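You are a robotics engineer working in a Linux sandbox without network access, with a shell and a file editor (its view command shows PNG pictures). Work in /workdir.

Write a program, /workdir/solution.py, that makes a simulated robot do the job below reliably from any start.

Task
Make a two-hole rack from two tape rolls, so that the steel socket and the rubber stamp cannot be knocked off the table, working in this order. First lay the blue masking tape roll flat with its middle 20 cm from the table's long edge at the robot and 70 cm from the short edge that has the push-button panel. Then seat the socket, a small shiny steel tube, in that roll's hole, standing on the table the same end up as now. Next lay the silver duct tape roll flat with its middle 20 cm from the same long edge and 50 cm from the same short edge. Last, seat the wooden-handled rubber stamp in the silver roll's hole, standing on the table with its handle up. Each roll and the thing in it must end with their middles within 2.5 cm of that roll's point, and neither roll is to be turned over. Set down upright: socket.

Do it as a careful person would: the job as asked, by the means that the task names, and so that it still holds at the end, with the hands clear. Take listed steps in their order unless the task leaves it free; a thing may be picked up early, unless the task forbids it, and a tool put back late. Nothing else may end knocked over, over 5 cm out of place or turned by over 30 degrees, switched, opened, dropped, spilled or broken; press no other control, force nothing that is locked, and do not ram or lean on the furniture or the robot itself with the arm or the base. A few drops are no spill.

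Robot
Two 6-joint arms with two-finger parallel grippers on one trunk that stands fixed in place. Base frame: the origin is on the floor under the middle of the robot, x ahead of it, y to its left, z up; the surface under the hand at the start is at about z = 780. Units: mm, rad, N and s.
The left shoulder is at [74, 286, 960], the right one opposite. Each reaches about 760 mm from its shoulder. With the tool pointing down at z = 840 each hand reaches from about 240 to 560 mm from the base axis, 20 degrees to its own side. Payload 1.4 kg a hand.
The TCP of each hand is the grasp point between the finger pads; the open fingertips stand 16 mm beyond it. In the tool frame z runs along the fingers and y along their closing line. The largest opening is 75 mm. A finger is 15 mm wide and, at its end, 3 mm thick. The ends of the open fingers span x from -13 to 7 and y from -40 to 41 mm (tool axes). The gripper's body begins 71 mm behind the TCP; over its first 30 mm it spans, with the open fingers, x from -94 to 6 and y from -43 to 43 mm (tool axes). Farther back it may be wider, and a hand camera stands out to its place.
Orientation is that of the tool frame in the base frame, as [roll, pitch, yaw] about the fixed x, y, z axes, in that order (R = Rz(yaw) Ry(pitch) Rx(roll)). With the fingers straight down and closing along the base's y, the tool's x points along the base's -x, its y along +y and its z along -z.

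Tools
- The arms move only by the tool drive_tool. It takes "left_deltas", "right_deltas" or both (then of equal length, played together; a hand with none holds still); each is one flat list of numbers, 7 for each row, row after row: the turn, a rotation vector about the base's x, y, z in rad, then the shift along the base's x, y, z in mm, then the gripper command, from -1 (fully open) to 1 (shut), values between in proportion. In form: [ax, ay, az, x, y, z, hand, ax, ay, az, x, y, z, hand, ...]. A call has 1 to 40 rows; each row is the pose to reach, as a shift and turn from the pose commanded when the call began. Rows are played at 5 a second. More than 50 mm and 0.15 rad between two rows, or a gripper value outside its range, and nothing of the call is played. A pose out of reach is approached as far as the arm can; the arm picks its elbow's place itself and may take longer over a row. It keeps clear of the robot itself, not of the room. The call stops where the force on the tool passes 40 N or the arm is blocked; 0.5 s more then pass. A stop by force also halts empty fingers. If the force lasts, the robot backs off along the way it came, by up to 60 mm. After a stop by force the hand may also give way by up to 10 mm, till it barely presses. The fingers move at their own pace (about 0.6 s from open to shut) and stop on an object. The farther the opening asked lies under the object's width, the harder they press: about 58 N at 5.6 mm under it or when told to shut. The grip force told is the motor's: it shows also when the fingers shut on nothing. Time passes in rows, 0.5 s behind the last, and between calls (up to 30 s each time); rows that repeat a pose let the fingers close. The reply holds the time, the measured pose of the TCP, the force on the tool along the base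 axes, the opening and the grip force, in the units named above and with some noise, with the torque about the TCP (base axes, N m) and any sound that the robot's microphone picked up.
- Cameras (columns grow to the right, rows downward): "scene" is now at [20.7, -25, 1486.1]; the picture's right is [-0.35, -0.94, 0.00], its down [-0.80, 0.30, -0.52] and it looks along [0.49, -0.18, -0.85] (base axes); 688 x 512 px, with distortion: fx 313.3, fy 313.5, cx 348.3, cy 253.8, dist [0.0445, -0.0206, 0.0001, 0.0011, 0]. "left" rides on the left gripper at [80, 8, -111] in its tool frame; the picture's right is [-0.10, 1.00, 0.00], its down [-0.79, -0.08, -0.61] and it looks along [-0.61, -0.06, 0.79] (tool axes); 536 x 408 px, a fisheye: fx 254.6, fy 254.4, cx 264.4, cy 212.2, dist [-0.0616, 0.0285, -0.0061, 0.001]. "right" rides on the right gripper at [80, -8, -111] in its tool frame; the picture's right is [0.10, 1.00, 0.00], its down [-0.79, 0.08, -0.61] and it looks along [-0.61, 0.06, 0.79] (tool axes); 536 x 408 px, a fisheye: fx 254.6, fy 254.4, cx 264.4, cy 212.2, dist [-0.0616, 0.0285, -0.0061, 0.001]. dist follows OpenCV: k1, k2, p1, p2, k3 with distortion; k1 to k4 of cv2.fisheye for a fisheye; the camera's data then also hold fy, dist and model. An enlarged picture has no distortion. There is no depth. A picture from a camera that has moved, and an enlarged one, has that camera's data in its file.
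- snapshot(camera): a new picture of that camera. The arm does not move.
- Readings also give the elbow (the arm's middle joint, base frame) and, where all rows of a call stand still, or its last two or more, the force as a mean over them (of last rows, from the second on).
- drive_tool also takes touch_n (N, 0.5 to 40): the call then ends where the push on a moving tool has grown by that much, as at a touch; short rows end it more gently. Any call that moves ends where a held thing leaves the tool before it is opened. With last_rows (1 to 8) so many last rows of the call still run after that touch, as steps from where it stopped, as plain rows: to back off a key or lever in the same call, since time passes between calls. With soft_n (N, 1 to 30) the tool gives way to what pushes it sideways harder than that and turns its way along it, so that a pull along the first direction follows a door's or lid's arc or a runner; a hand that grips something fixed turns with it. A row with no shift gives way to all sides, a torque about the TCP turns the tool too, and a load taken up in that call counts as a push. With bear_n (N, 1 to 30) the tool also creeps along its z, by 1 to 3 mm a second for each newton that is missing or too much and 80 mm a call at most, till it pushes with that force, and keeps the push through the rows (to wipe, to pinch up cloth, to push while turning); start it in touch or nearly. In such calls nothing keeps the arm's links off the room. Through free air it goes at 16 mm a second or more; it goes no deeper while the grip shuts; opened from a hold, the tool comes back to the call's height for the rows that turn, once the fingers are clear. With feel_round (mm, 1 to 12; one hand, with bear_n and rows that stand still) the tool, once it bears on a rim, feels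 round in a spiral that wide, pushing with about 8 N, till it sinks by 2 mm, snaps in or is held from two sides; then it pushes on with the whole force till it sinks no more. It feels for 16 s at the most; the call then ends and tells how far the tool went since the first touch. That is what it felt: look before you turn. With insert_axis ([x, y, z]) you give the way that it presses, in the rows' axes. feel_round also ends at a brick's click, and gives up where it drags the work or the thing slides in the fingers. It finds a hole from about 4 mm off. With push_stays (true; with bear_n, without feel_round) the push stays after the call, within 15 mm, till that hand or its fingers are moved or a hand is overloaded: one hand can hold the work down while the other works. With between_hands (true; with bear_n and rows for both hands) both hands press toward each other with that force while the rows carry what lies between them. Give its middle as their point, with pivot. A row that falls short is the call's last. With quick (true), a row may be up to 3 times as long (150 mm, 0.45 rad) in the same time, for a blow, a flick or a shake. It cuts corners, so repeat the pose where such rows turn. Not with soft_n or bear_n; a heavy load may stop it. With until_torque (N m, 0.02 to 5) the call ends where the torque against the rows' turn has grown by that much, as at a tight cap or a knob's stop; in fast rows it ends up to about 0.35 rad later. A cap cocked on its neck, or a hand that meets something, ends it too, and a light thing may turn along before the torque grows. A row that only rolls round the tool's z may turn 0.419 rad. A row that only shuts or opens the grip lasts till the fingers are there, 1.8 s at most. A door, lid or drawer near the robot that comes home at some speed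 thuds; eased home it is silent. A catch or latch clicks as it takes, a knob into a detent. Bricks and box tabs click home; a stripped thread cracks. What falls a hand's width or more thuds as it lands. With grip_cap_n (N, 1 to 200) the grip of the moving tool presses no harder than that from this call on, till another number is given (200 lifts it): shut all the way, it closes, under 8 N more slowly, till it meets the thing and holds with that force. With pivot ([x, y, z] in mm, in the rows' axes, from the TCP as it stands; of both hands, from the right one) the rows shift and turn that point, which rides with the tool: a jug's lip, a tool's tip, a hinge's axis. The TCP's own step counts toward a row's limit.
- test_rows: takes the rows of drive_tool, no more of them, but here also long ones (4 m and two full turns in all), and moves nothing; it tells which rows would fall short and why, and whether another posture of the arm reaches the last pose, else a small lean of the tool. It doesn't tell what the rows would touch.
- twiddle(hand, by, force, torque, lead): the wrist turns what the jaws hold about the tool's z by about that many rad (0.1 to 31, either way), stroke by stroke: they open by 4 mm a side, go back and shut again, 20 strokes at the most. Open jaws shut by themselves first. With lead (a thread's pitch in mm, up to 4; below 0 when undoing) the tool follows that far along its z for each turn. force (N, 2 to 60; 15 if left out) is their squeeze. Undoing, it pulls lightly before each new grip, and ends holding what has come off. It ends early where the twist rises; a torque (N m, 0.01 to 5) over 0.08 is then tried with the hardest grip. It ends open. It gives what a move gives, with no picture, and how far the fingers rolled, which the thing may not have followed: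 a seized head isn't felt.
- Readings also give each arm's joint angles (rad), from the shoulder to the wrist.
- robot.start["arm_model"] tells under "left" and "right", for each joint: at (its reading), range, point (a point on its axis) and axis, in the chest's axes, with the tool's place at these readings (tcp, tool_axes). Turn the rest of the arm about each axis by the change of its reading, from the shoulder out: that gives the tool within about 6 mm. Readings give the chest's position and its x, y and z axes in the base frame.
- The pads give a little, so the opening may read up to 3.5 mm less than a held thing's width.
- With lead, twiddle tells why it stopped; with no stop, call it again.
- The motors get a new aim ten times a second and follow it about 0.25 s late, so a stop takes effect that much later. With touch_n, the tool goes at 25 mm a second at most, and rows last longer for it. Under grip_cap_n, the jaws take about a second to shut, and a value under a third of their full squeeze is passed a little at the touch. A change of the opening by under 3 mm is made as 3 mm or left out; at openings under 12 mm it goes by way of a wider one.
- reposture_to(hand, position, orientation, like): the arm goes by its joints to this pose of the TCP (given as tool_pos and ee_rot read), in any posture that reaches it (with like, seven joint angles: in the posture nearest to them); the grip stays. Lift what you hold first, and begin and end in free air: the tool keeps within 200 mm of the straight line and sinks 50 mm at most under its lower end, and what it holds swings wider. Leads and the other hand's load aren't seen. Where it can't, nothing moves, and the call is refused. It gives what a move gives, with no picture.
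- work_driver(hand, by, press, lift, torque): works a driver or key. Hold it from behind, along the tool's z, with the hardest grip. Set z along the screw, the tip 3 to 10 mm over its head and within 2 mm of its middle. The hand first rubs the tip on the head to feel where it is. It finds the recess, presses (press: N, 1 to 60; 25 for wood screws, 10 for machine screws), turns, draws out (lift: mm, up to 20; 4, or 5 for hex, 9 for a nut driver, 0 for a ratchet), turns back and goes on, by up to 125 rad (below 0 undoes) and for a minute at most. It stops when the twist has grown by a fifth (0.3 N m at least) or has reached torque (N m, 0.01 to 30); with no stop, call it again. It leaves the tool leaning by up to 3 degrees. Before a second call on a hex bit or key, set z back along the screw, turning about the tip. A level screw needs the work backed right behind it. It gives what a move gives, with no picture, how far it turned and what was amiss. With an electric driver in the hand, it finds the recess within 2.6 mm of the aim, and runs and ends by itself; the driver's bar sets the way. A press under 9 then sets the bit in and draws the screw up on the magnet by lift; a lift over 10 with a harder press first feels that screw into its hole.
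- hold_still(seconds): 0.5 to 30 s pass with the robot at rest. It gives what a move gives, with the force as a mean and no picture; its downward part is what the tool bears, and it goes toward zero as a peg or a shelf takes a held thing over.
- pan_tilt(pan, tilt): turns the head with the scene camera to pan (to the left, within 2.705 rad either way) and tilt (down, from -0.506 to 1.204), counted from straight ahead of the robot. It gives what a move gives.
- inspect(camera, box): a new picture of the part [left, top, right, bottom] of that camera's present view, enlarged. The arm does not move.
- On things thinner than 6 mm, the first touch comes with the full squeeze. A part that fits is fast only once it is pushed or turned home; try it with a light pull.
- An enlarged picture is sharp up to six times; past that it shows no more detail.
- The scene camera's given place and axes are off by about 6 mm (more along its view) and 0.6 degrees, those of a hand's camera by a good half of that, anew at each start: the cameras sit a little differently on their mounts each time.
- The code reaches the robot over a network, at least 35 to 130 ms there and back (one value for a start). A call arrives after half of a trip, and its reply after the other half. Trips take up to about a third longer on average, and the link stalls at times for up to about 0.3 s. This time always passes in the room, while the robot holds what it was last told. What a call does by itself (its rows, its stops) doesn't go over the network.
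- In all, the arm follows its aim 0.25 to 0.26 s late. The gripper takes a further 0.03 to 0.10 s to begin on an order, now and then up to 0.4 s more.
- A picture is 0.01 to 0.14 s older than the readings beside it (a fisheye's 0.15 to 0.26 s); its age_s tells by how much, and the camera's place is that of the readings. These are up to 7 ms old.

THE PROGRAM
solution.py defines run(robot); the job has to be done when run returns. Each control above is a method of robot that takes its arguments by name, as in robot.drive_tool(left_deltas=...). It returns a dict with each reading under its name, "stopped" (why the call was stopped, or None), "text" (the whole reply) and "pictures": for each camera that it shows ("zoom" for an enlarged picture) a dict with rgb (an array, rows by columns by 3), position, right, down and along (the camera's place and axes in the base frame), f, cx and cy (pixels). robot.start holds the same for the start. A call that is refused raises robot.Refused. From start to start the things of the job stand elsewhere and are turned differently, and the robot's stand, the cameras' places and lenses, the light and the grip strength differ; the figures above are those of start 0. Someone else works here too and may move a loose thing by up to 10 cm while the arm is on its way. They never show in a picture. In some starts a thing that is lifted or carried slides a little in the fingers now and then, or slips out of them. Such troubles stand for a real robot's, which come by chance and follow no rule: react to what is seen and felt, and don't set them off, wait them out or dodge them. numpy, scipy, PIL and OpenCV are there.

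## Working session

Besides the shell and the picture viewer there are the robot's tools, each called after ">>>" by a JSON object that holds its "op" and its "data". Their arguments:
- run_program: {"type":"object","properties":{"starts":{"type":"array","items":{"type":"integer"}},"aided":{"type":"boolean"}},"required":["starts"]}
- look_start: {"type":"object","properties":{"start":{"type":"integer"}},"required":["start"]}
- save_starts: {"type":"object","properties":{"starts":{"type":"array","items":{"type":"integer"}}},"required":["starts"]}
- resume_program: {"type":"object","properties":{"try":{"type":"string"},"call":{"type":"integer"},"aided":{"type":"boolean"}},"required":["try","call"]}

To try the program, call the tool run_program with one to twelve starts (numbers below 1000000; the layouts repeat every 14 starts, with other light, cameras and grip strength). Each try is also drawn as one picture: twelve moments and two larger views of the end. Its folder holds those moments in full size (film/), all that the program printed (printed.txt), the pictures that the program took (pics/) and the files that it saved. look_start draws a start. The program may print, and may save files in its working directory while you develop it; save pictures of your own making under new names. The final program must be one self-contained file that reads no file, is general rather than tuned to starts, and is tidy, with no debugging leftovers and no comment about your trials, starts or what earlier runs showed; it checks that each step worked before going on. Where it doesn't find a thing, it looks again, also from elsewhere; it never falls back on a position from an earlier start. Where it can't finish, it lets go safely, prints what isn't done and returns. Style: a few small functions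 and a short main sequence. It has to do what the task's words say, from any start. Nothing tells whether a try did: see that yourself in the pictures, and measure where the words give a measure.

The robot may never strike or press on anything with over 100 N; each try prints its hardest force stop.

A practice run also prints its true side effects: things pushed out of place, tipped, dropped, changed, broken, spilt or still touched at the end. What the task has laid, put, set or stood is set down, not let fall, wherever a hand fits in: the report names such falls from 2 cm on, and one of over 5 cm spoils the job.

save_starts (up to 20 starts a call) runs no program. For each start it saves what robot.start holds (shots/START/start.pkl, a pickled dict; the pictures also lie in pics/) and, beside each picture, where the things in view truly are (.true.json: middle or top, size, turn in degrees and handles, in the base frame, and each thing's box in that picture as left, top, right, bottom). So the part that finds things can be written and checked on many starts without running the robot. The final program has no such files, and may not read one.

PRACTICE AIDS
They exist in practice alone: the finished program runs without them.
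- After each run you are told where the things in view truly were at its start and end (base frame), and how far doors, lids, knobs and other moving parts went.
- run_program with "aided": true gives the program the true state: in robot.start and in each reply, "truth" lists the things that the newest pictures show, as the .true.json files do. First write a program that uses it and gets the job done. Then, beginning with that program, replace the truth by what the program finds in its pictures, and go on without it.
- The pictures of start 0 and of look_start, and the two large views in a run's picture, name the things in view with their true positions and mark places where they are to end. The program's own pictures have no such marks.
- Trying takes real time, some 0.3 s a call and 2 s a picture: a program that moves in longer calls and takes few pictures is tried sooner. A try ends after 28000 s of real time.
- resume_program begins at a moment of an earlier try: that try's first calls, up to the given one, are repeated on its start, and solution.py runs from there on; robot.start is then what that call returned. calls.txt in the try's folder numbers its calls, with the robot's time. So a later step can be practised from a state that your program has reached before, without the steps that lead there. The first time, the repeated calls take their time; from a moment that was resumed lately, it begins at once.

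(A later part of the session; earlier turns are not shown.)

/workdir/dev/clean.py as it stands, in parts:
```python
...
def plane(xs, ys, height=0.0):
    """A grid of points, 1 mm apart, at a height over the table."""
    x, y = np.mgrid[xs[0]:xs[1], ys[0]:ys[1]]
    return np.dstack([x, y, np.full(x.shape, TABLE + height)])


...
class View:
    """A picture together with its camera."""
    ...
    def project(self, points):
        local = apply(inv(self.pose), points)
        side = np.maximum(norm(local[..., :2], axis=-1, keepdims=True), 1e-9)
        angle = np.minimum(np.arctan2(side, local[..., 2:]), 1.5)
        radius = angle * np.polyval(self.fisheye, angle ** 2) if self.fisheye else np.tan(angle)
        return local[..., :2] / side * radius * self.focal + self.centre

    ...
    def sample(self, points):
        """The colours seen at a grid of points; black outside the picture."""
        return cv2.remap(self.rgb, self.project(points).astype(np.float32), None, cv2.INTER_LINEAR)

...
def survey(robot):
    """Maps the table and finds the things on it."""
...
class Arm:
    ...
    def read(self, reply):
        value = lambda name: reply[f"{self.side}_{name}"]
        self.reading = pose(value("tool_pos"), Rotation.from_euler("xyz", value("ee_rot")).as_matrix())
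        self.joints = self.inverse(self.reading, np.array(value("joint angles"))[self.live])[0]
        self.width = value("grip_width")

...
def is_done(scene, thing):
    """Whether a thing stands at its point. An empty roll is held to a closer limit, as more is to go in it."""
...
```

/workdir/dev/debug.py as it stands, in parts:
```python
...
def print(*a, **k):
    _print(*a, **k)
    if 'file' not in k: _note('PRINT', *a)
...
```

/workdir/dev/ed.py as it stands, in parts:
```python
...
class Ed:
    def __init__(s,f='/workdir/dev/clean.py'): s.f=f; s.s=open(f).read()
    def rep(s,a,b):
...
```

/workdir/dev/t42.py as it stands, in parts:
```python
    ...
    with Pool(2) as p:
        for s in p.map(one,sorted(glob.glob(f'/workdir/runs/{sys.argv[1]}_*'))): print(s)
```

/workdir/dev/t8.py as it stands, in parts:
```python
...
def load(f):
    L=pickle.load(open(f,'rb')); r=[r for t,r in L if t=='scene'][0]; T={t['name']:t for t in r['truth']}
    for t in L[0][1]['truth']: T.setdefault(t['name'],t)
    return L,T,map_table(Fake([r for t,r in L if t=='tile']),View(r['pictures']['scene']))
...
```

View /tmp/a.png

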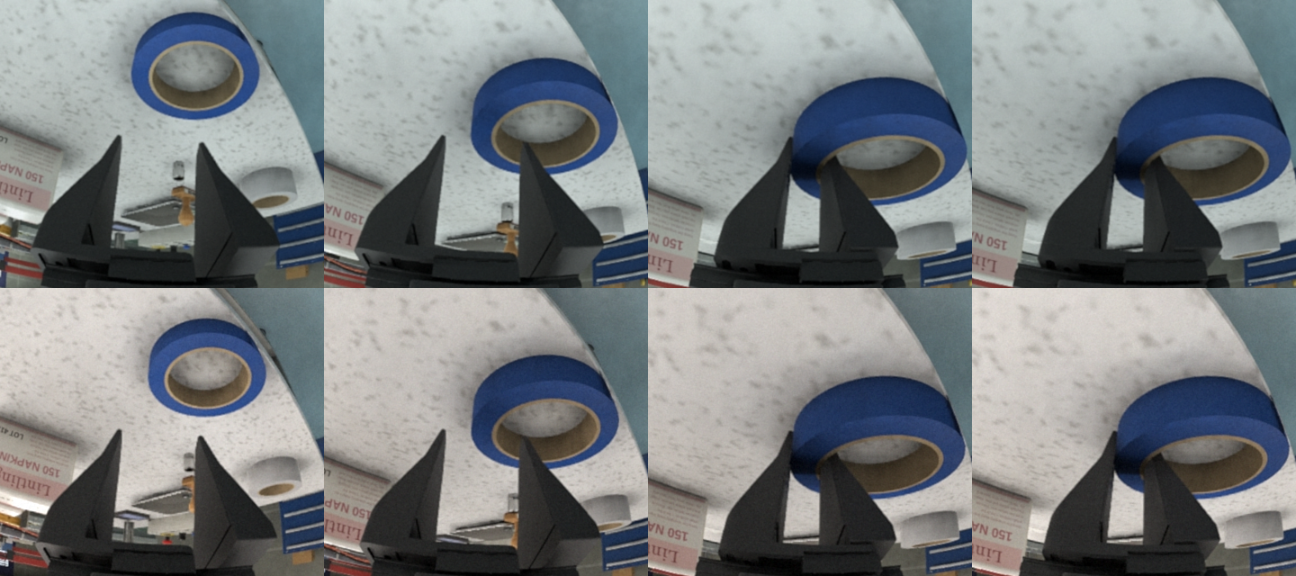

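```bash
cd /workdir; cat > dev/ends.py <<'E'
import sys,glob,json,re; sys.path.insert(0,'/workdir/dev')
from clean import *
ims=[]
for run in sorted(glob.glob(f'/workdir/runs/{sys.argv[1]}_*'),key=lambda r:int(r.split('start')[1])):
    total=w=0
    sc=sorted(glob.glob(run+'/pics/*_zoom.png'))[-6:]
    for f in sc:
        d=json.load(open(f[:-3]+'json')); d=d.get('camera',d) if isinstance(d.get('camera'),dict) else d
        d['rgb']=cv2.imread(f); v=View(d); g=plane((390,650),(-260,200),25)[::-1,::-1]; px=v.project(g)
        k=np.clip(np.minimum(px,v.size-1-px).min(-1,keepdims=True)-2,0,60); total=total+v.sample(g)*k; w=w+k
    im=cv2.resize((total/(w+1e-6)).astype(np.uint8),None,fx=.9,fy=.9); cv2.putText(im,run.split('_')[1],(4,16),0,.55,(0,0,255),2); ims.append(im)
cv2.imwrite('/tmp/a.png',np.vstack([np.hstack(ims[i:i+3]) for i in range(0,12,3)]))
E
python3 dev/ends.py 021 || cat $(ls runs/021_start67/pics/*zoom.json | tail -1)
```

```text
(no output)
```

View /tmp/a.png

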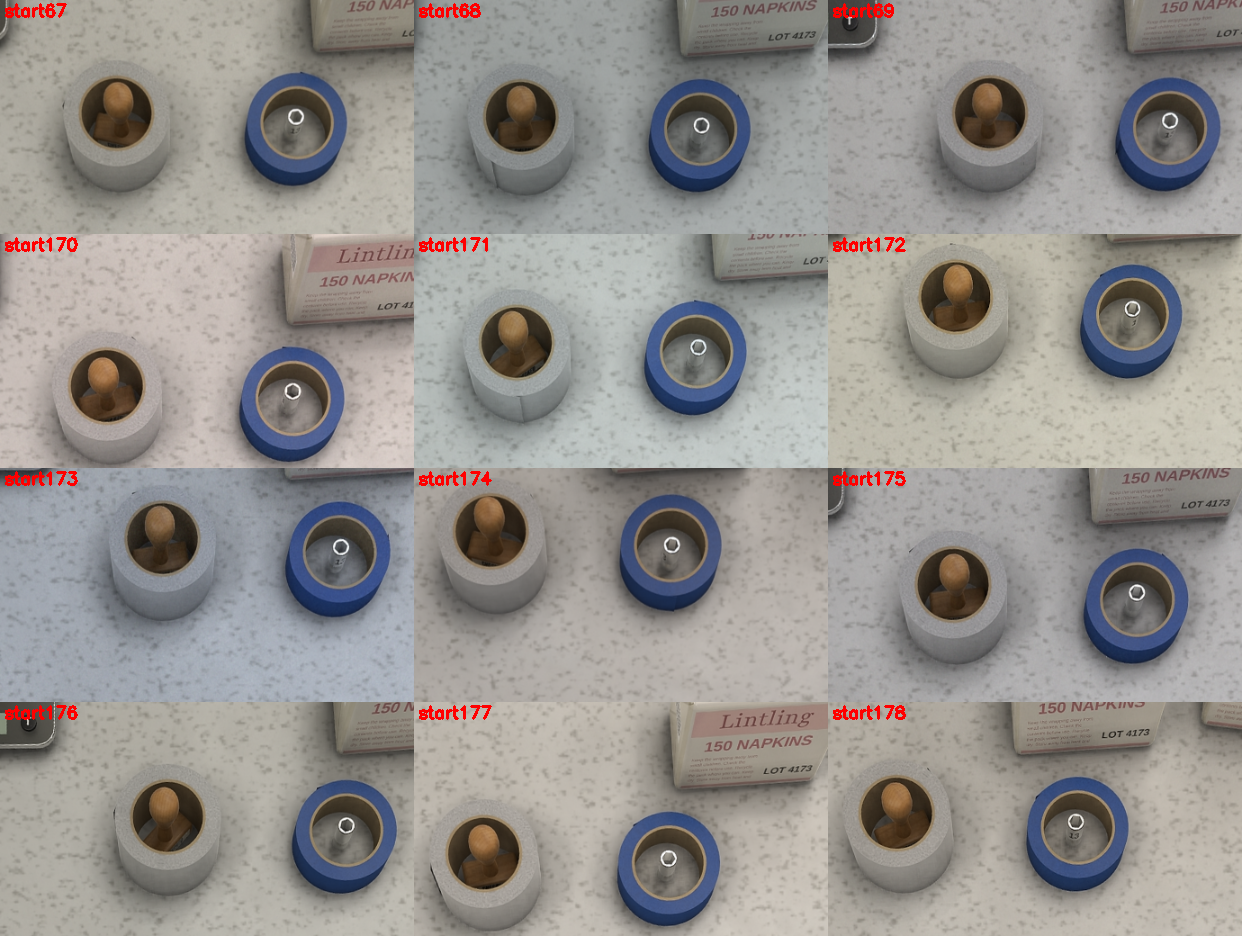

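```bash
cd /workdir; cat > dev/maps.py <<'E'
import sys,glob,json,re; sys.path.insert(0,'/workdir/dev')
from clean import *
np.set_printoptions(precision=0,suppress=True)
def pic(f):
    d=json.load(open(f[:-3]+'json')); d['rgb']=cv2.imread(f)[...,::-1]; return d
class R:
    def __init__(s,fs): s.fs=iter(fs)
    def pan_tilt(s,**k): pass
    def snapshot(s,camera): return dict(pictures=dict(scene=pic(next(s.fs))))
    def inspect(s,**k): return dict(pictures=dict(zoom=pic(next(s.fs))))
for run in sorted(glob.glob(f'/workdir/runs/{sys.argv[1]}_*'),key=lambda r:int(r.split('start')[1])):
    txt=open(run+'/printed.txt').read().strip().split('\n')
    if len(txt)<2: continue
    print(run.split('_')[1],txt[:-1]); fs=sorted(glob.glob(run+'/pics/*.png')); prev=None
    for i,f in enumerate(fs):
        if 'scene' in f and '/000' not in f:
            sc=survey(R(fs[i:i+7])); cur={t:p[:2,3] for t,p in sc.places.items() if p is not None}
            if prev: print('   ',[(t.name[:6],round(float(norm(cur[t]-prev[t]))),'done' if is_done(sc,t) else 'OFF') for t in cur if t in prev and norm(cur[t]-prev[t])>3])
            prev=cur
E
timeout 560 python3 dev/maps.py 021
```

```text
start69 ['the silver duct tape roll is not where it was seen']
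    [('blue m', 84, 'done')]
    [('socket', 268, 'done')]
    [('silver', 95, 'OFF')]
    [('silver', 312, 'done')]
    [('rubber', 150, 'done')]
start171 ['the socket slid in the fingers']
    [('blue m', 145, 'done')]
    []
    [('socket', 214, 'done')]
    [('silver', 177, 'done')]
    [('rubber', 250, 'done')]
start174 ['the fingers do not hold the blue masking tape roll', 'the blue masking tape roll is not where it was seen']
    [('blue m', 7, 'OFF')]
    [('blue m', 73, 'OFF')]
    [('blue m', 133, 'done')]
    [('socket', 223, 'done')]
    [('silver', 216, 'done')]
    [('rubber', 147, 'done')]
start175 ['the blue masking tape roll is not where it was seen']
    [('blue m', 75, 'OFF')]
    [('blue m', 224, 'done')]
    [('socket', 307, 'done')]
    [('silver', 196, 'done')]
    [('rubber', 177, 'done')]
start177 ['the blue masking tape roll is not where it was seen']
    [('blue m', 90, 'OFF')]
    [('blue m', 148, 'done')]
    [('socket', 195, 'done')]
    [('silver', 181, 'done')]
    [('rubber', 223, 'done')]
start178 ['the socket is not where it was seen']
    [('blue m', 111, 'done')]
    [('socket', 81, 'OFF')]
    [('socket', 213, 'done')]
    [('silver', 190, 'done')]
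    [('rubber', 149, 'done')]
```

>>> {"op": "run_program", "data": {"starts": [1001,1002,1003,1004,1005,1006,1007,1008,1009,1010,1011,1012]}}

```text
start 1001: the program ran to its end; ended at 326 s after 211 calls; force stops 0; side effects: none; picture: runs/022_start1001/film.png
truly, at the start (base frame, mm): masking tape middle [493.0, -279.0, 792.0], turned 30.0 degrees; white table front strip top [435.0, -300.0, 780.0], turned -90.0 degrees; socket middle [430.0, 163.0, 794.0], turned 116.0 degrees; duct tape middle [491.0, 264.0, 804.0], turned 163.0 degrees; rubber stamp middle [686.0, 69.0, 819.0], turned -90.0 degrees; kitchen scale middle [720.0, 280.0, 789.0], turned -90.0 degrees
truly, at the end (base frame, mm): masking tape middle [508.0, -132.0, 792.0], turned 37.0 degrees; white table front strip top [435.0, -300.0, 780.0], turned -90.0 degrees; socket middle [510.0, -132.0, 794.0], turned 80.0 degrees; duct tape middle [509.0, 70.0, 804.0], turned 140.0 degrees; rubber stamp middle [511.0, 68.0, 819.0], turned -83.0 degrees
truly, parts that move: kitchen scale tare button slides from 0 (shut) to 2 (open) mm: -0 at the start, -0 to -0 on the way, -0 at the end; belt start button slides from 0 (shut) to 4 (open) mm: -0 at the start, -0 to -0 on the way, -0 at the end; belt stop button slides from 0 (shut) to 4 (open) mm: -0 at the start, -0 to -0 on the way, -0 at the end
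the blue masking tape roll is not where it was seen
The rack is complete.

start 1002: the program ran to its end; ended at 285 s after 188 calls; force stops 0; side effects: none; picture: runs/022_start1002/film.png
truly, at the start (base frame, mm): masking tape middle [482.0, -258.0, 792.0], turned 112.0 degrees; white table front strip top [435.0, -350.0, 780.0], turned -90.0 degrees; socket middle [333.0, -87.0, 794.0], turned 131.0 degrees; duct tape middle [419.0, 164.0, 804.0], turned -179.0 degrees; rubber stamp middle [672.0, -120.0, 819.0], turned -90.0 degrees
truly, at the end (base frame, mm): masking tape middle [509.0, -182.0, 792.0], turned 122.0 degrees; white table front strip top [435.0, -350.0, 780.0], turned -90.0 degrees; socket middle [513.0, -183.0, 794.0], turned 108.0 degrees; duct tape middle [507.0, 20.0, 804.0], turned 169.0 degrees; rubber stamp middle [511.0, 25.0, 819.0], turned -42.0 degrees
truly, parts that move: belt start button slides from 0 (shut) to 4 (open) mm: -0 at the start, -0 to -0 on the way, -0 at the end; kitchen scale tare button slides from 0 (shut) to 2 (open) mm: -0 at the start, -0 to -0 on the way, -0 at the end; belt stop button slides from 0 (shut) to 4 (open) mm: -0 at the start, -0 to -0 on the way, -0 at the end
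The rack is complete.

start 1003: the program ran to its end; ended at 283 s after 190 calls; force stops 0; side effects: none; picture: runs/022_start1003/film.png
truly, at the start (base frame, mm): masking tape middle [350.0, -243.0, 792.0], turned 114.0 degrees; white table front strip top [385.0, -250.0, 780.0], turned -90.0 degrees; socket middle [388.0, 97.0, 794.0], turned 157.0 degrees; duct tape middle [420.0, 294.0, 804.0], turned -144.0 degrees; rubber stamp middle [669.0, 48.0, 819.0], turned -90.0 degrees; white box middle [610.0, -168.0, 837.0], turned -86.0 degrees; kitchen scale tare button middle [584.0, 275.0, 799.0], slid to -0.0 (shut 0.0, open 2.0); white box middle [630.0, -388.0, 837.0], turned -97.0 degrees
truly, at the end (base frame, mm): masking tape middle [461.0, -82.0, 792.0], turned 134.0 degrees; white table front strip top [385.0, -250.0, 780.0], turned -90.0 degrees; socket middle [461.0, -80.0, 794.0], turned 144.0 degrees; duct tape middle [459.0, 116.0, 804.0], turned -166.0 degrees; rubber stamp middle [461.0, 114.0, 819.0], turned -78.0 degrees
truly, parts that move: kitchen scale tare button slides from 0 (shut) to 2 (open) mm: -0 at the start, -0 to -0 on the way, -0 at the end; belt start button slides from 0 (shut) to 4 (open) mm: -0 at the start, -0 to -0 on the way, -0 at the end; belt stop button slides from 0 (shut) to 4 (open) mm: -0 at the start, -0 to -0 on the way, -0 at the end
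The rack is complete.

start 1004: the program ran to its end; ended at 286 s after 197 calls; force stops 0; side effects: none; picture: runs/022_start1004/film.png
truly, at the start (base frame, mm): masking tape middle [514.0, -192.0, 792.0], turned 128.0 degrees; white table front strip top [435.0, -250.0, 780.0], turned -90.0 degrees; socket middle [366.0, 82.0, 794.0], turned -76.0 degrees; duct tape middle [435.0, 291.0, 804.0], turned 90.0 degrees; rubber stamp middle [658.0, 127.0, 819.0], turned -90.0 degrees; kitchen scale tare button middle [634.0, 275.0, 799.0], slid to -0.0 (shut 0.0, open 2.0); white box middle [680.0, -308.0, 837.0], turned -97.0 degrees
truly, at the end (base frame, mm): masking tape middle [511.0, -82.0, 792.0], turned 141.0 degrees; white table front strip top [435.0, -250.0, 780.0], turned -90.0 degrees; socket middle [514.0, -80.0, 794.0], turned -94.0 degrees; duct tape middle [510.0, 115.0, 804.0], turned 68.0 degrees; rubber stamp middle [512.0, 114.0, 819.0], turned -67.0 degrees
truly, parts that move: kitchen scale tare button slides from 0 (shut) to 2 (open) mm: -0 at the start, -0 to -0 on the way, -0 at the end; belt start button slides from 0 (shut) to 4 (open) mm: -0 at the start, -0 to -0 on the way, -0 at the end; belt stop button slides from 0 (shut) to 4 (open) mm: -0 at the start, -0 to -0 on the way, -0 at the end; belt reset button slides from 0 (shut) to 4 (open) mm: -0 at the start, -0 to -0 on the way, -0 at the end
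The rack is complete.

start 1005: the program ran to its end; ended at 303 s after 196 calls; force stops 0; side effects: none; picture: runs/022_start1005/film.png
truly, at the start (base frame, mm): masking tape middle [403.0, -297.0, 792.0], turned 63.0 degrees; white table front strip top [435.0, -300.0, 780.0], turned -90.0 degrees; socket middle [399.0, 15.0, 794.0], turned -57.0 degrees; duct tape middle [359.0, 268.0, 804.0], turned -168.0 degrees; rubber stamp middle [748.0, 114.0, 819.0], turned -90.0 degrees; white box middle [660.0, -230.0, 837.0], turned -86.0 degrees
truly, at the end (base frame, mm): masking tape middle [510.0, -132.0, 792.0], turned 84.0 degrees; white table front strip top [435.0, -300.0, 780.0], turned -90.0 degrees; socket middle [514.0, -133.0, 794.0], turned -81.0 degrees; duct tape middle [507.0, 66.0, 804.0], turned 174.0 degrees; rubber stamp middle [509.0, 63.0, 819.0], turned -102.0 degrees
truly, parts that move: kitchen scale tare button slides from 0 (shut) to 2 (open) mm: -0 at the start, -0 to -0 on the way, -0 at the end; belt start button slides from 0 (shut) to 4 (open) mm: -0 at the start, -0 to -0 on the way, -0 at the end; belt stop button slides from 0 (shut) to 4 (open) mm: -0 at the start, -0 to -0 on the way, -0 at the end; belt reset button slides from 0 (shut) to 4 (open) mm: -0 at the start, -0 to -0 on the way, -0 at the end; belt direction switch turns from 0 (shut) to 90 (open) degrees: 0 at the start, 0 to 0 on the way, 0 at the end
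The rack is complete.

start 1006: the program ran to its end; ended at 297 s after 200 calls; force stops 0; side effects: none; picture: runs/022_start1006/film.png
truly, at the start (base frame, mm): masking tape middle [417.0, -316.0, 792.0], turned 18.0 degrees; white table front strip top [435.0, -300.0, 780.0], turned -90.0 degrees; socket middle [467.0, 6.0, 794.0], turned 120.0 degrees; duct tape middle [383.0, 237.0, 804.0], turned -111.0 degrees; rubber stamp middle [649.0, 131.0, 819.0], turned -90.0 degrees; white box middle [680.0, -408.0, 837.0], turned -97.0 degrees
truly, at the end (base frame, mm): masking tape middle [508.0, -132.0, 792.0], turned 46.0 degrees; white table front strip top [435.0, -300.0, 780.0], turned -90.0 degrees; socket middle [513.0, -131.0, 794.0], turned 103.0 degrees; duct tape middle [509.0, 67.0, 804.0], turned -124.0 degrees; rubber stamp middle [513.0, 64.0, 819.0], turned -103.0 degrees
truly, parts that move: kitchen scale tare button slides from 0 (shut) to 2 (open) mm: -0 at the start, -0 to -0 on the way, -0 at the end; belt start button slides from 0 (shut) to 4 (open) mm: -0 at the start, -0 to -0 on the way, -0 at the end; belt stop button slides from 0 (shut) to 4 (open) mm: -0 at the start, -0 to -0 on the way, -0 at the end; belt reset button slides from 0 (shut) to 4 (open) mm: -0 at the start, -0 to -0 on the way, -0 at the end; belt direction switch turns from 0 (shut) to 90 (open) degrees: 0 at the start, 0 to 0 on the way, 0 at the end
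The rack is complete.

start 1007: the program ran to its end; ended at 336 s after 218 calls; force stops 0; side effects: none; picture: runs/022_start1007/film.png
truly, at the start (base frame, mm): masking tape middle [439.0, -138.0, 792.0], turned -160.0 degrees; white table front strip top [435.0, -350.0, 780.0], turned -90.0 degrees; socket middle [413.0, 63.0, 794.0], turned -43.0 degrees; duct tape middle [531.0, 236.0, 804.0], turned 6.0 degrees; rubber stamp middle [660.0, 8.0, 819.0], turned -90.0 degrees; white box middle [660.0, -216.0, 837.0], turned -86.0 degrees
truly, at the end (base frame, mm): masking tape middle [508.0, -179.0, 792.0], turned -156.0 degrees; white table front strip top [435.0, -350.0, 780.0], turned -90.0 degrees; socket middle [510.0, -179.0, 794.0], turned -74.0 degrees; duct tape middle [508.0, 19.0, 804.0], turned -17.0 degrees; rubber stamp middle [510.0, 21.0, 819.0], turned -96.0 degrees
truly, parts that move: belt start button slides from 0 (shut) to 4 (open) mm: -0 at the start, -0 to -0 on the way, -0 at the end; kitchen scale tare button slides from 0 (shut) to 2 (open) mm: -0 at the start, -0 to -0 on the way, -0 at the end; belt stop button slides from 0 (shut) to 4 (open) mm: -0 at the start, -0 to -0 on the way, -0 at the end; belt reset button slides from 0 (shut) to 4 (open) mm: -0 at the start, -0 to -0 on the way, -0 at the end
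the blue masking tape roll is not where it was seen
The rack is complete.

start 1008: the program ran to its end; ended at 347 s after 228 calls; force stops 0; side effects: none; picture: runs/022_start1008/film.png
truly, at the start (base frame, mm): masking tape middle [338.0, -340.0, 792.0], turned -30.0 degrees; white table front strip top [385.0, -350.0, 780.0], turned -90.0 degrees; socket middle [293.0, -210.0, 794.0], turned -99.0 degrees; duct tape middle [346.0, 151.0, 804.0], turned 148.0 degrees; rubber stamp middle [681.0, -128.0, 819.0], turned -90.0 degrees; white box middle [610.0, -369.0, 837.0], turned -86.0 degrees; kitchen scale tare button middle [584.0, 175.0, 799.0], slid to -0.0 (shut 0.0, open 2.0)
truly, at the end (base frame, mm): masking tape middle [460.0, -181.0, 792.0], turned 0.0 degrees; white table front strip top [385.0, -350.0, 780.0], turned -90.0 degrees; socket middle [464.0, -181.0, 794.0], turned -102.0 degrees; duct tape middle [460.0, 19.0, 804.0], turned 129.0 degrees; rubber stamp middle [463.0, 22.0, 819.0], turned -81.0 degrees
truly, parts that move: kitchen scale tare button slides from 0 (shut) to 2 (open) mm: -0 at the start, -0 to -0 on the way, -0 at the end; belt start button slides from 0 (shut) to 4 (open) mm: -0 at the start, -0 to -0 on the way, -0 at the end; belt stop button slides from 0 (shut) to 4 (open) mm: -0 at the start, -0 to -0 on the way, -0 at the end
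the silver duct tape roll slid in the fingers
The rack is complete.

start 1009: the program ran to its end; ended at 297 s after 188 calls; force stops 0; side effects: none; picture: runs/022_start1009/film.png
truly, at the start (base frame, mm): masking tape middle [459.0, -308.0, 792.0], turned 114.0 degrees; white table front strip top [435.0, -300.0, 780.0], turned -90.0 degrees; socket middle [365.0, -52.0, 794.0], turned 9.0 degrees; duct tape middle [535.0, 117.0, 804.0], turned -92.0 degrees; rubber stamp middle [679.0, -192.0, 819.0], turned -90.0 degrees
truly, at the end (base frame, mm): masking tape middle [510.0, -131.0, 792.0], turned 138.0 degrees; white table front strip top [435.0, -300.0, 780.0], turned -90.0 degrees; socket middle [512.0, -132.0, 794.0], turned -9.0 degrees; duct tape middle [509.0, 71.0, 804.0], turned -98.0 degrees; rubber stamp middle [511.0, 74.0, 819.0], turned -75.0 degrees
truly, parts that move: kitchen scale tare button slides from 0 (shut) to 2 (open) mm: -0 at the start, -0 to -0 on the way, -0 at the end; belt start button slides from 0 (shut) to 4 (open) mm: -0 at the start, -0 to -0 on the way, -0 at the end
The rack is complete.

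start 1010: the program ran to its end; ended at 346 s after 214 calls; force stops 0; side effects: none; picture: runs/022_start1010/film.png
truly, at the start (base frame, mm): masking tape middle [361.0, -100.0, 792.0], turned 110.0 degrees; white table front strip top [385.0, -300.0, 780.0], turned -90.0 degrees; socket middle [326.0, 15.0, 794.0], turned -157.0 degrees; duct tape middle [353.0, 147.0, 804.0], turned 64.0 degrees; rubber stamp middle [612.0, -8.0, 819.0], turned -90.0 degrees; white box middle [610.0, -204.0, 837.0], turned -86.0 degrees; kitchen scale middle [670.0, 280.0, 789.0], turned -90.0 degrees
truly, at the end (base frame, mm): masking tape middle [460.0, -134.0, 792.0], turned 98.0 degrees; white table front strip top [385.0, -300.0, 780.0], turned -90.0 degrees; socket middle [464.0, -133.0, 794.0], turned 177.0 degrees; duct tape middle [460.0, 68.0, 804.0], turned 61.0 degrees; rubber stamp middle [463.0, 69.0, 819.0], turned -75.0 degrees
truly, parts that move: belt start button slides from 0 (shut) to 4 (open) mm: -0 at the start, -0 to -0 on the way, -0 at the end; kitchen scale tare button slides from 0 (shut) to 2 (open) mm: -0 at the start, -0 to -0 on the way, -0 at the end; belt stop button slides from 0 (shut) to 4 (open) mm: -0 at the start, -0 to -0 on the way, -0 at the end
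the blue masking tape roll is not where it was seen
The rack is complete.

start 1011: the program ran to its end; ended at 394 s after 246 calls; force stops 0; side effects: none; picture: runs/022_start1011/film.png
truly, at the start (base frame, mm): masking tape middle [435.0, -252.0, 792.0], turned 76.0 degrees; white table front strip top [435.0, -300.0, 780.0], turned -90.0 degrees; socket middle [415.0, 59.0, 794.0], turned 28.0 degrees; duct tape middle [435.0, 231.0, 804.0], turned -73.0 degrees; rubber stamp middle [701.0, -88.0, 819.0], turned -90.0 degrees; white box middle [680.0, -450.0, 837.0], turned -97.0 degrees
truly, at the end (base frame, mm): masking tape middle [509.0, -132.0, 792.0], turned 100.0 degrees; white table front strip top [435.0, -300.0, 780.0], turned -90.0 degrees; socket middle [512.0, -131.0, 794.0], turned 12.0 degrees; duct tape middle [508.0, 68.0, 804.0], turned -89.0 degrees; rubber stamp middle [511.0, 73.0, 819.0], turned -40.0 degrees
truly, parts that move: kitchen scale tare button slides from 0 (shut) to 2 (open) mm: -0 at the start, -0 to -0 on the way, -0 at the end; belt start button slides from 0 (shut) to 4 (open) mm: -0 at the start, -0 to -0 on the way, -0 at the end
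the blue masking tape roll is not where it was seen
the socket slid in the fingers
The rack is complete.

start 1012: the program ran to its end; ended at 295 s after 192 calls; force stops 0; side effects: none; picture: runs/022_start1012/film.png
truly, at the start (base frame, mm): masking tape middle [458.0, -267.0, 792.0], turned 115.0 degrees; white table front strip top [485.0, -300.0, 780.0], turned -90.0 degrees; socket middle [515.0, 144.0, 794.0], turned -14.0 degrees; duct tape middle [482.0, 289.0, 804.0], turned 112.0 degrees; rubber stamp middle [681.0, 82.0, 819.0], turned -90.0 degrees; white box middle [710.0, -182.0, 837.0], turned -86.0 degrees
truly, at the end (base frame, mm): masking tape middle [557.0, -133.0, 792.0], turned 130.0 degrees; white table front strip top [485.0, -300.0, 780.0], turned -90.0 degrees; socket middle [560.0, -133.0, 794.0], turned -42.0 degrees; duct tape middle [556.0, 69.0, 804.0], turned 90.0 degrees; rubber stamp middle [560.0, 66.0, 819.0], turned -82.0 degrees
truly, parts that move: kitchen scale tare button slides from 0 (shut) to 2 (open) mm: -0 at the start, -0 to -0 on the way, -0 at the end; belt start button slides from 0 (shut) to 4 (open) mm: -0 at the start, -0 to -0 on the way, -0 at the end; belt stop button slides from 0 (shut) to 4 (open) mm: -0 at the start, -0 to -0 on the way, -0 at the end
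The rack is complete.
```

```bash
cd /workdir; python3 - <<'E'
import cv2,numpy as np,glob
rows=[]
for run,rnd in (('021_start171',2),('022_start1011',3),('020_start56',3),('022_start1008',3)):
    fs=[f for f in sorted(glob.glob(f'/workdir/runs/{run}/pics/*.png')) if '/000' not in f]
    sc=[i for i,f in enumerate(fs) if 'scene' in f]
    hand=[f for f in fs[sc[rnd-1]:sc[rnd]] if 'left' in f[-10:] or 'right' in f[-10:]]
    print(run,[f.split('/')[-1][:3] for f in hand])
    k=2 if '171' in run or '1011' in run else 3
    box=(slice(130,280),slice(190,340)) if k==2 else (slice(60,360),slice(115,415))
    rows.append(np.hstack([cv2.resize(cv2.imread(f)[box],(300,300),interpolation=cv2.INTER_CUBIC) for f in hand[k:k+2]]))
cv2.imwrite('/tmp/a.png',np.vstack([np.hstack(rows[:2]),np.hstack(rows[2:])]))
E
```

```text
021_start171 ['076', '079', '082', '087', '088', '089', '090']
022_start1011 ['099', '101', '105', '108', '109', '110', '111']
020_start56 ['125', '128', '131', '132', '137', '138', '139', '140']
022_start1008 ['128', '131', '134', '135', '138', '139', '140', '141']
```

View /tmp/a.png

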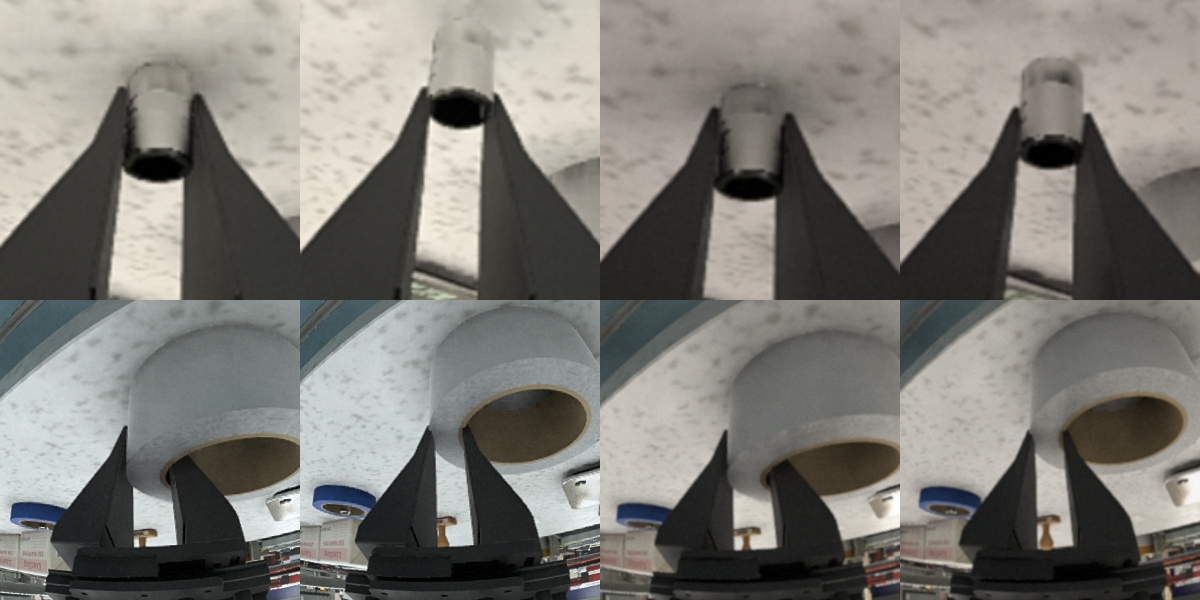

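```bash
cd /workdir && md5sum solution.py dev/clean.py && wc -l solution.py && grep -nE "open\(|pickle|truth|imwrite|\.save\(|import " solution.py; python3 dev/ends.py 022; echo; python3 dev/maps.py 022 2>&1 | tail -30; ls -la /tmp/*.png | tail
```

```text
543bc418112bbd9127c5cfde94bb078f  solution.py
543bc418112bbd9127c5cfde94bb078f  dev/clean.py
842 solution.py
6:from collections import namedtuple
7:from contextlib import suppress
8:from itertools import permutations, product
10:import cv2
11:import numpy as np
12:from numpy.linalg import inv, norm
13:from scipy import ndimage, stats
14:from scipy.optimize import least_squares
15:from scipy.spatial.transform import Rotation

    [('blue m', 99, 'OFF')]
    [('blue m', 121, 'done')]
    [('socket', 306, 'done')]
    [('silver', 195, 'done')]
    [('rubber', 175, 'done')]
start1007 ['the blue masking tape roll is not where it was seen']
    [('blue m', 96, 'OFF')]
    [('blue m', 111, 'done')]
    [('socket', 264, 'done')]
    [('silver', 220, 'done')]
    [('rubber', 151, 'done')]
start1008 ['the silver duct tape roll slid in the fingers']
    [('blue m', 202, 'done')]
    [('socket', 174, 'done')]
    [('silver', 5, 'OFF')]
    [('silver', 171, 'done')]
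    [('rubber', 265, 'done')]
start1010 ['the blue masking tape roll is not where it was seen']
    [('blue m', 90, 'OFF')]
    [('blue m', 41, 'done')]
    [('socket', 203, 'done')]
    [('silver', 133, 'done')]
    [('rubber', 170, 'done')]
start1011 ['the blue masking tape roll is not where it was seen', 'the socket slid in the fingers']
    [('blue m', 69, 'OFF')]
    [('blue m', 210, 'done')]
    [('socket', 4, 'OFF')]
    [('socket', 216, 'done')]
    [('silver', 179, 'done')]
    [('rubber', 250, 'done')]
-rw-r--r-- 1 agent agent 1637846 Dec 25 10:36 /tmp/a.png
```

```bash
cd /workdir && cat dev/ends.py; echo ------; cat dev/maps.py; echo ------; ls; ls tries 2>/dev/null | tail -30
```

```text
import sys,glob,json,re; sys.path.insert(0,'/workdir/dev')
from clean import *
ims=[]
for run in sorted(glob.glob(f'/workdir/runs/{sys.argv[1]}_*'),key=lambda r:int(r.split('start')[1])):
    total=w=0
    sc=sorted(glob.glob(run+'/pics/*_zoom.png'))[-6:]
    for f in sc:
        d=json.load(open(f[:-3]+'json')); d=d.get('camera',d) if isinstance(d.get('camera'),dict) else d
        d['rgb']=cv2.imread(f); v=View(d); g=plane((390,650),(-260,200),25)[::-1,::-1]; px=v.project(g)
        k=np.clip(np.minimum(px,v.size-1-px).min(-1,keepdims=True)-2,0,60); total=total+v.sample(g)*k; w=w+k
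    im=cv2.resize((total/(w+1e-6)).astype(np.uint8),None,fx=.9,fy=.9); cv2.putText(im,run.split('_')[1],(4,16),0,.55,(0,0,255),2); ims.append(im)
cv2.imwrite('/tmp/a.png',np.vstack([np.hstack(ims[i:i+3]) for i in range(0,12,3)]))
------
import sys,glob,json,re; sys.path.insert(0,'/workdir/dev')
from clean import *
np.set_printoptions(precision=0,suppress=True)
def pic(f):
    d=json.load(open(f[:-3]+'json')); d['rgb']=cv2.imread(f)[...,::-1]; return d
class R:
    def __init__(s,fs): s.fs=iter(fs)
    def pan_tilt(s,**k): pass
    def snapshot(s,camera): return dict(pictures=dict(scene=pic(next(s.fs))))
    def inspect(s,**k): return dict(pictures=dict(zoom=pic(next(s.fs))))
for run in sorted(glob.glob(f'/workdir/runs/{sys.argv[1]}_*'),key=lambda r:int(r.split('start')[1])):
    txt=open(run+'/printed.txt').read().strip().split('\n')
    if len(txt)<2: continue
    print(run.split('_')[1],txt[:-1]); fs=sorted(glob.glob(run+'/pics/*.png')); prev=None
    for i,f in enumerate(fs):
        if 'scene' in f and '/000' not in f:
            sc=survey(R(fs[i:i+7])); cur={t:p[:2,3] for t,p in sc.places.items() if p is not None}
            if prev: print('   ',[(t.name[:6],round(float(norm(cur[t]-prev[t]))),'done' if is_done(sc,t) else 'OFF') for t in cur if t in prev and norm(cur[t]-prev[t])>3])
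            prev=cur
------
dev
pics
runs
shots
solution.py
start0
```

View /tmp/a.png

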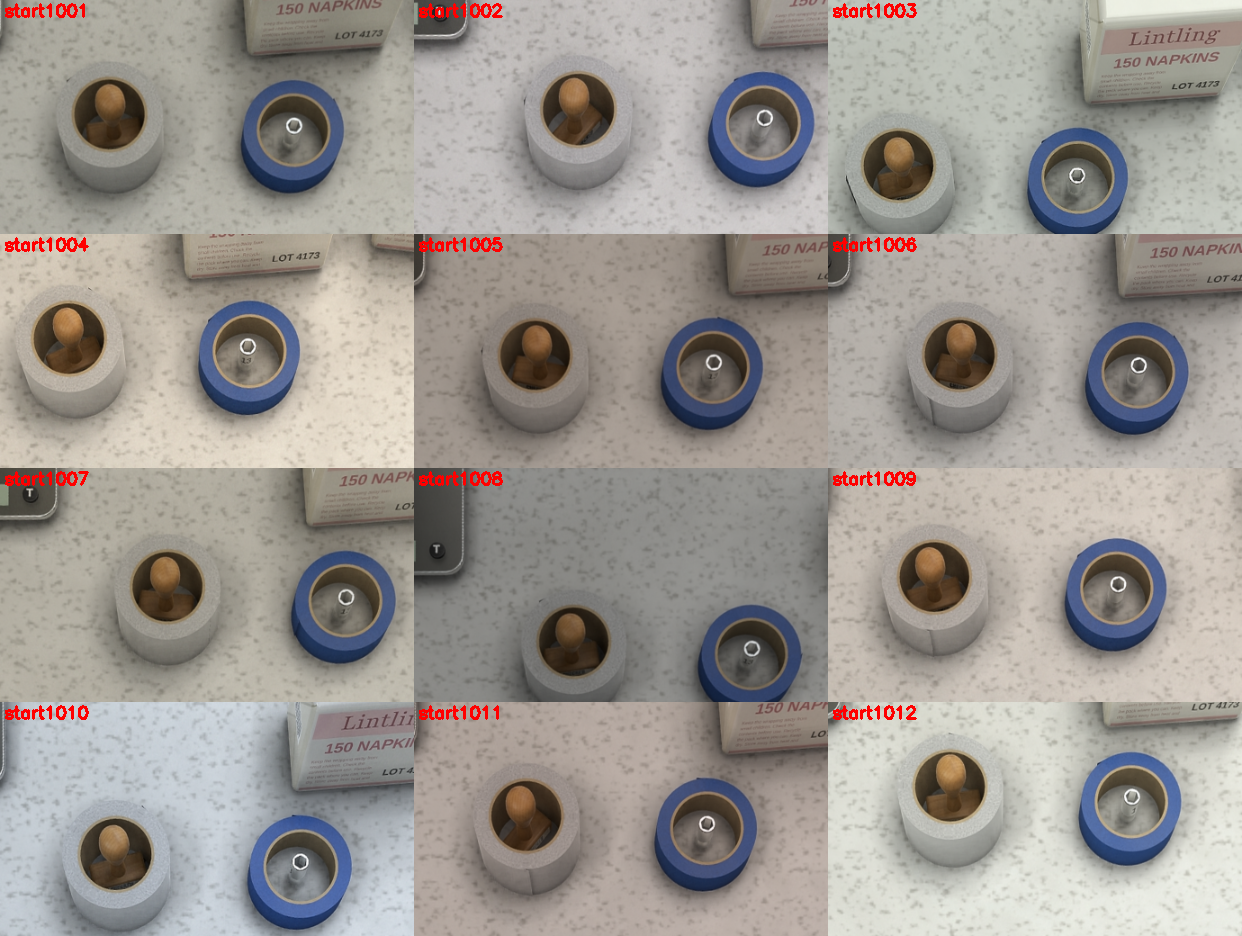

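```bash
cd /workdir && python3 dev/maps.py 022 2>&1 | head -8; for r in runs/021_* runs/022_*; do echo "$r: $(tr '\n' '|' < $r/printed.txt)"; done
```

```text
start1001 ['the blue masking tape roll is not where it was seen']
    [('blue m', 99, 'OFF')]
    [('blue m', 121, 'done')]
    [('socket', 306, 'done')]
    [('silver', 195, 'done')]
    [('rubber', 175, 'done')]
start1007 ['the blue masking tape roll is not where it was seen']
    [('blue m', 96, 'OFF')]
runs/021_start170: The rack is complete.|
runs/021_start171: the socket slid in the fingers|The rack is complete.|
runs/021_start172: The rack is complete.|
runs/021_start173: The rack is complete.|
runs/021_start174: the fingers do not hold the blue masking tape roll|the blue masking tape roll is not where it was seen|The rack is complete.|
runs/021_start175: the blue masking tape roll is not where it was seen|The rack is complete.|
runs/021_start176: The rack is complete.|
runs/021_start177: the blue masking tape roll is not where it was seen|The rack is complete.|
runs/021_start178: the socket is not where it was seen|The rack is complete.|
runs/021_start67: The rack is complete.|
runs/021_start68: The rack is complete.|
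runs/021_start69: the silver duct tape roll is not where it was seen|The rack is complete.|
runs/022_start1001: the blue masking tape roll is not where it was seen|The rack is complete.|
runs/022_start1002: The rack is complete.|
runs/022_start1003: The rack is complete.|
runs/022_start1004: The rack is complete.|
runs/022_start1005: The rack is complete.|
runs/022_start1006: The rack is complete.|
runs/022_start1007: the blue masking tape roll is not where it was seen|The rack is complete.|
runs/022_start1008: the silver duct tape roll slid in the fingers|The rack is complete.|
runs/022_start1009: The rack is complete.|
runs/022_start1010: the blue masking tape roll is not where it was seen|The rack is complete.|
runs/022_start1011: the blue masking tape roll is not where it was seen|the socket slid in the fingers|The rack is complete.|
runs/022_start1012: The rack is complete.|
```

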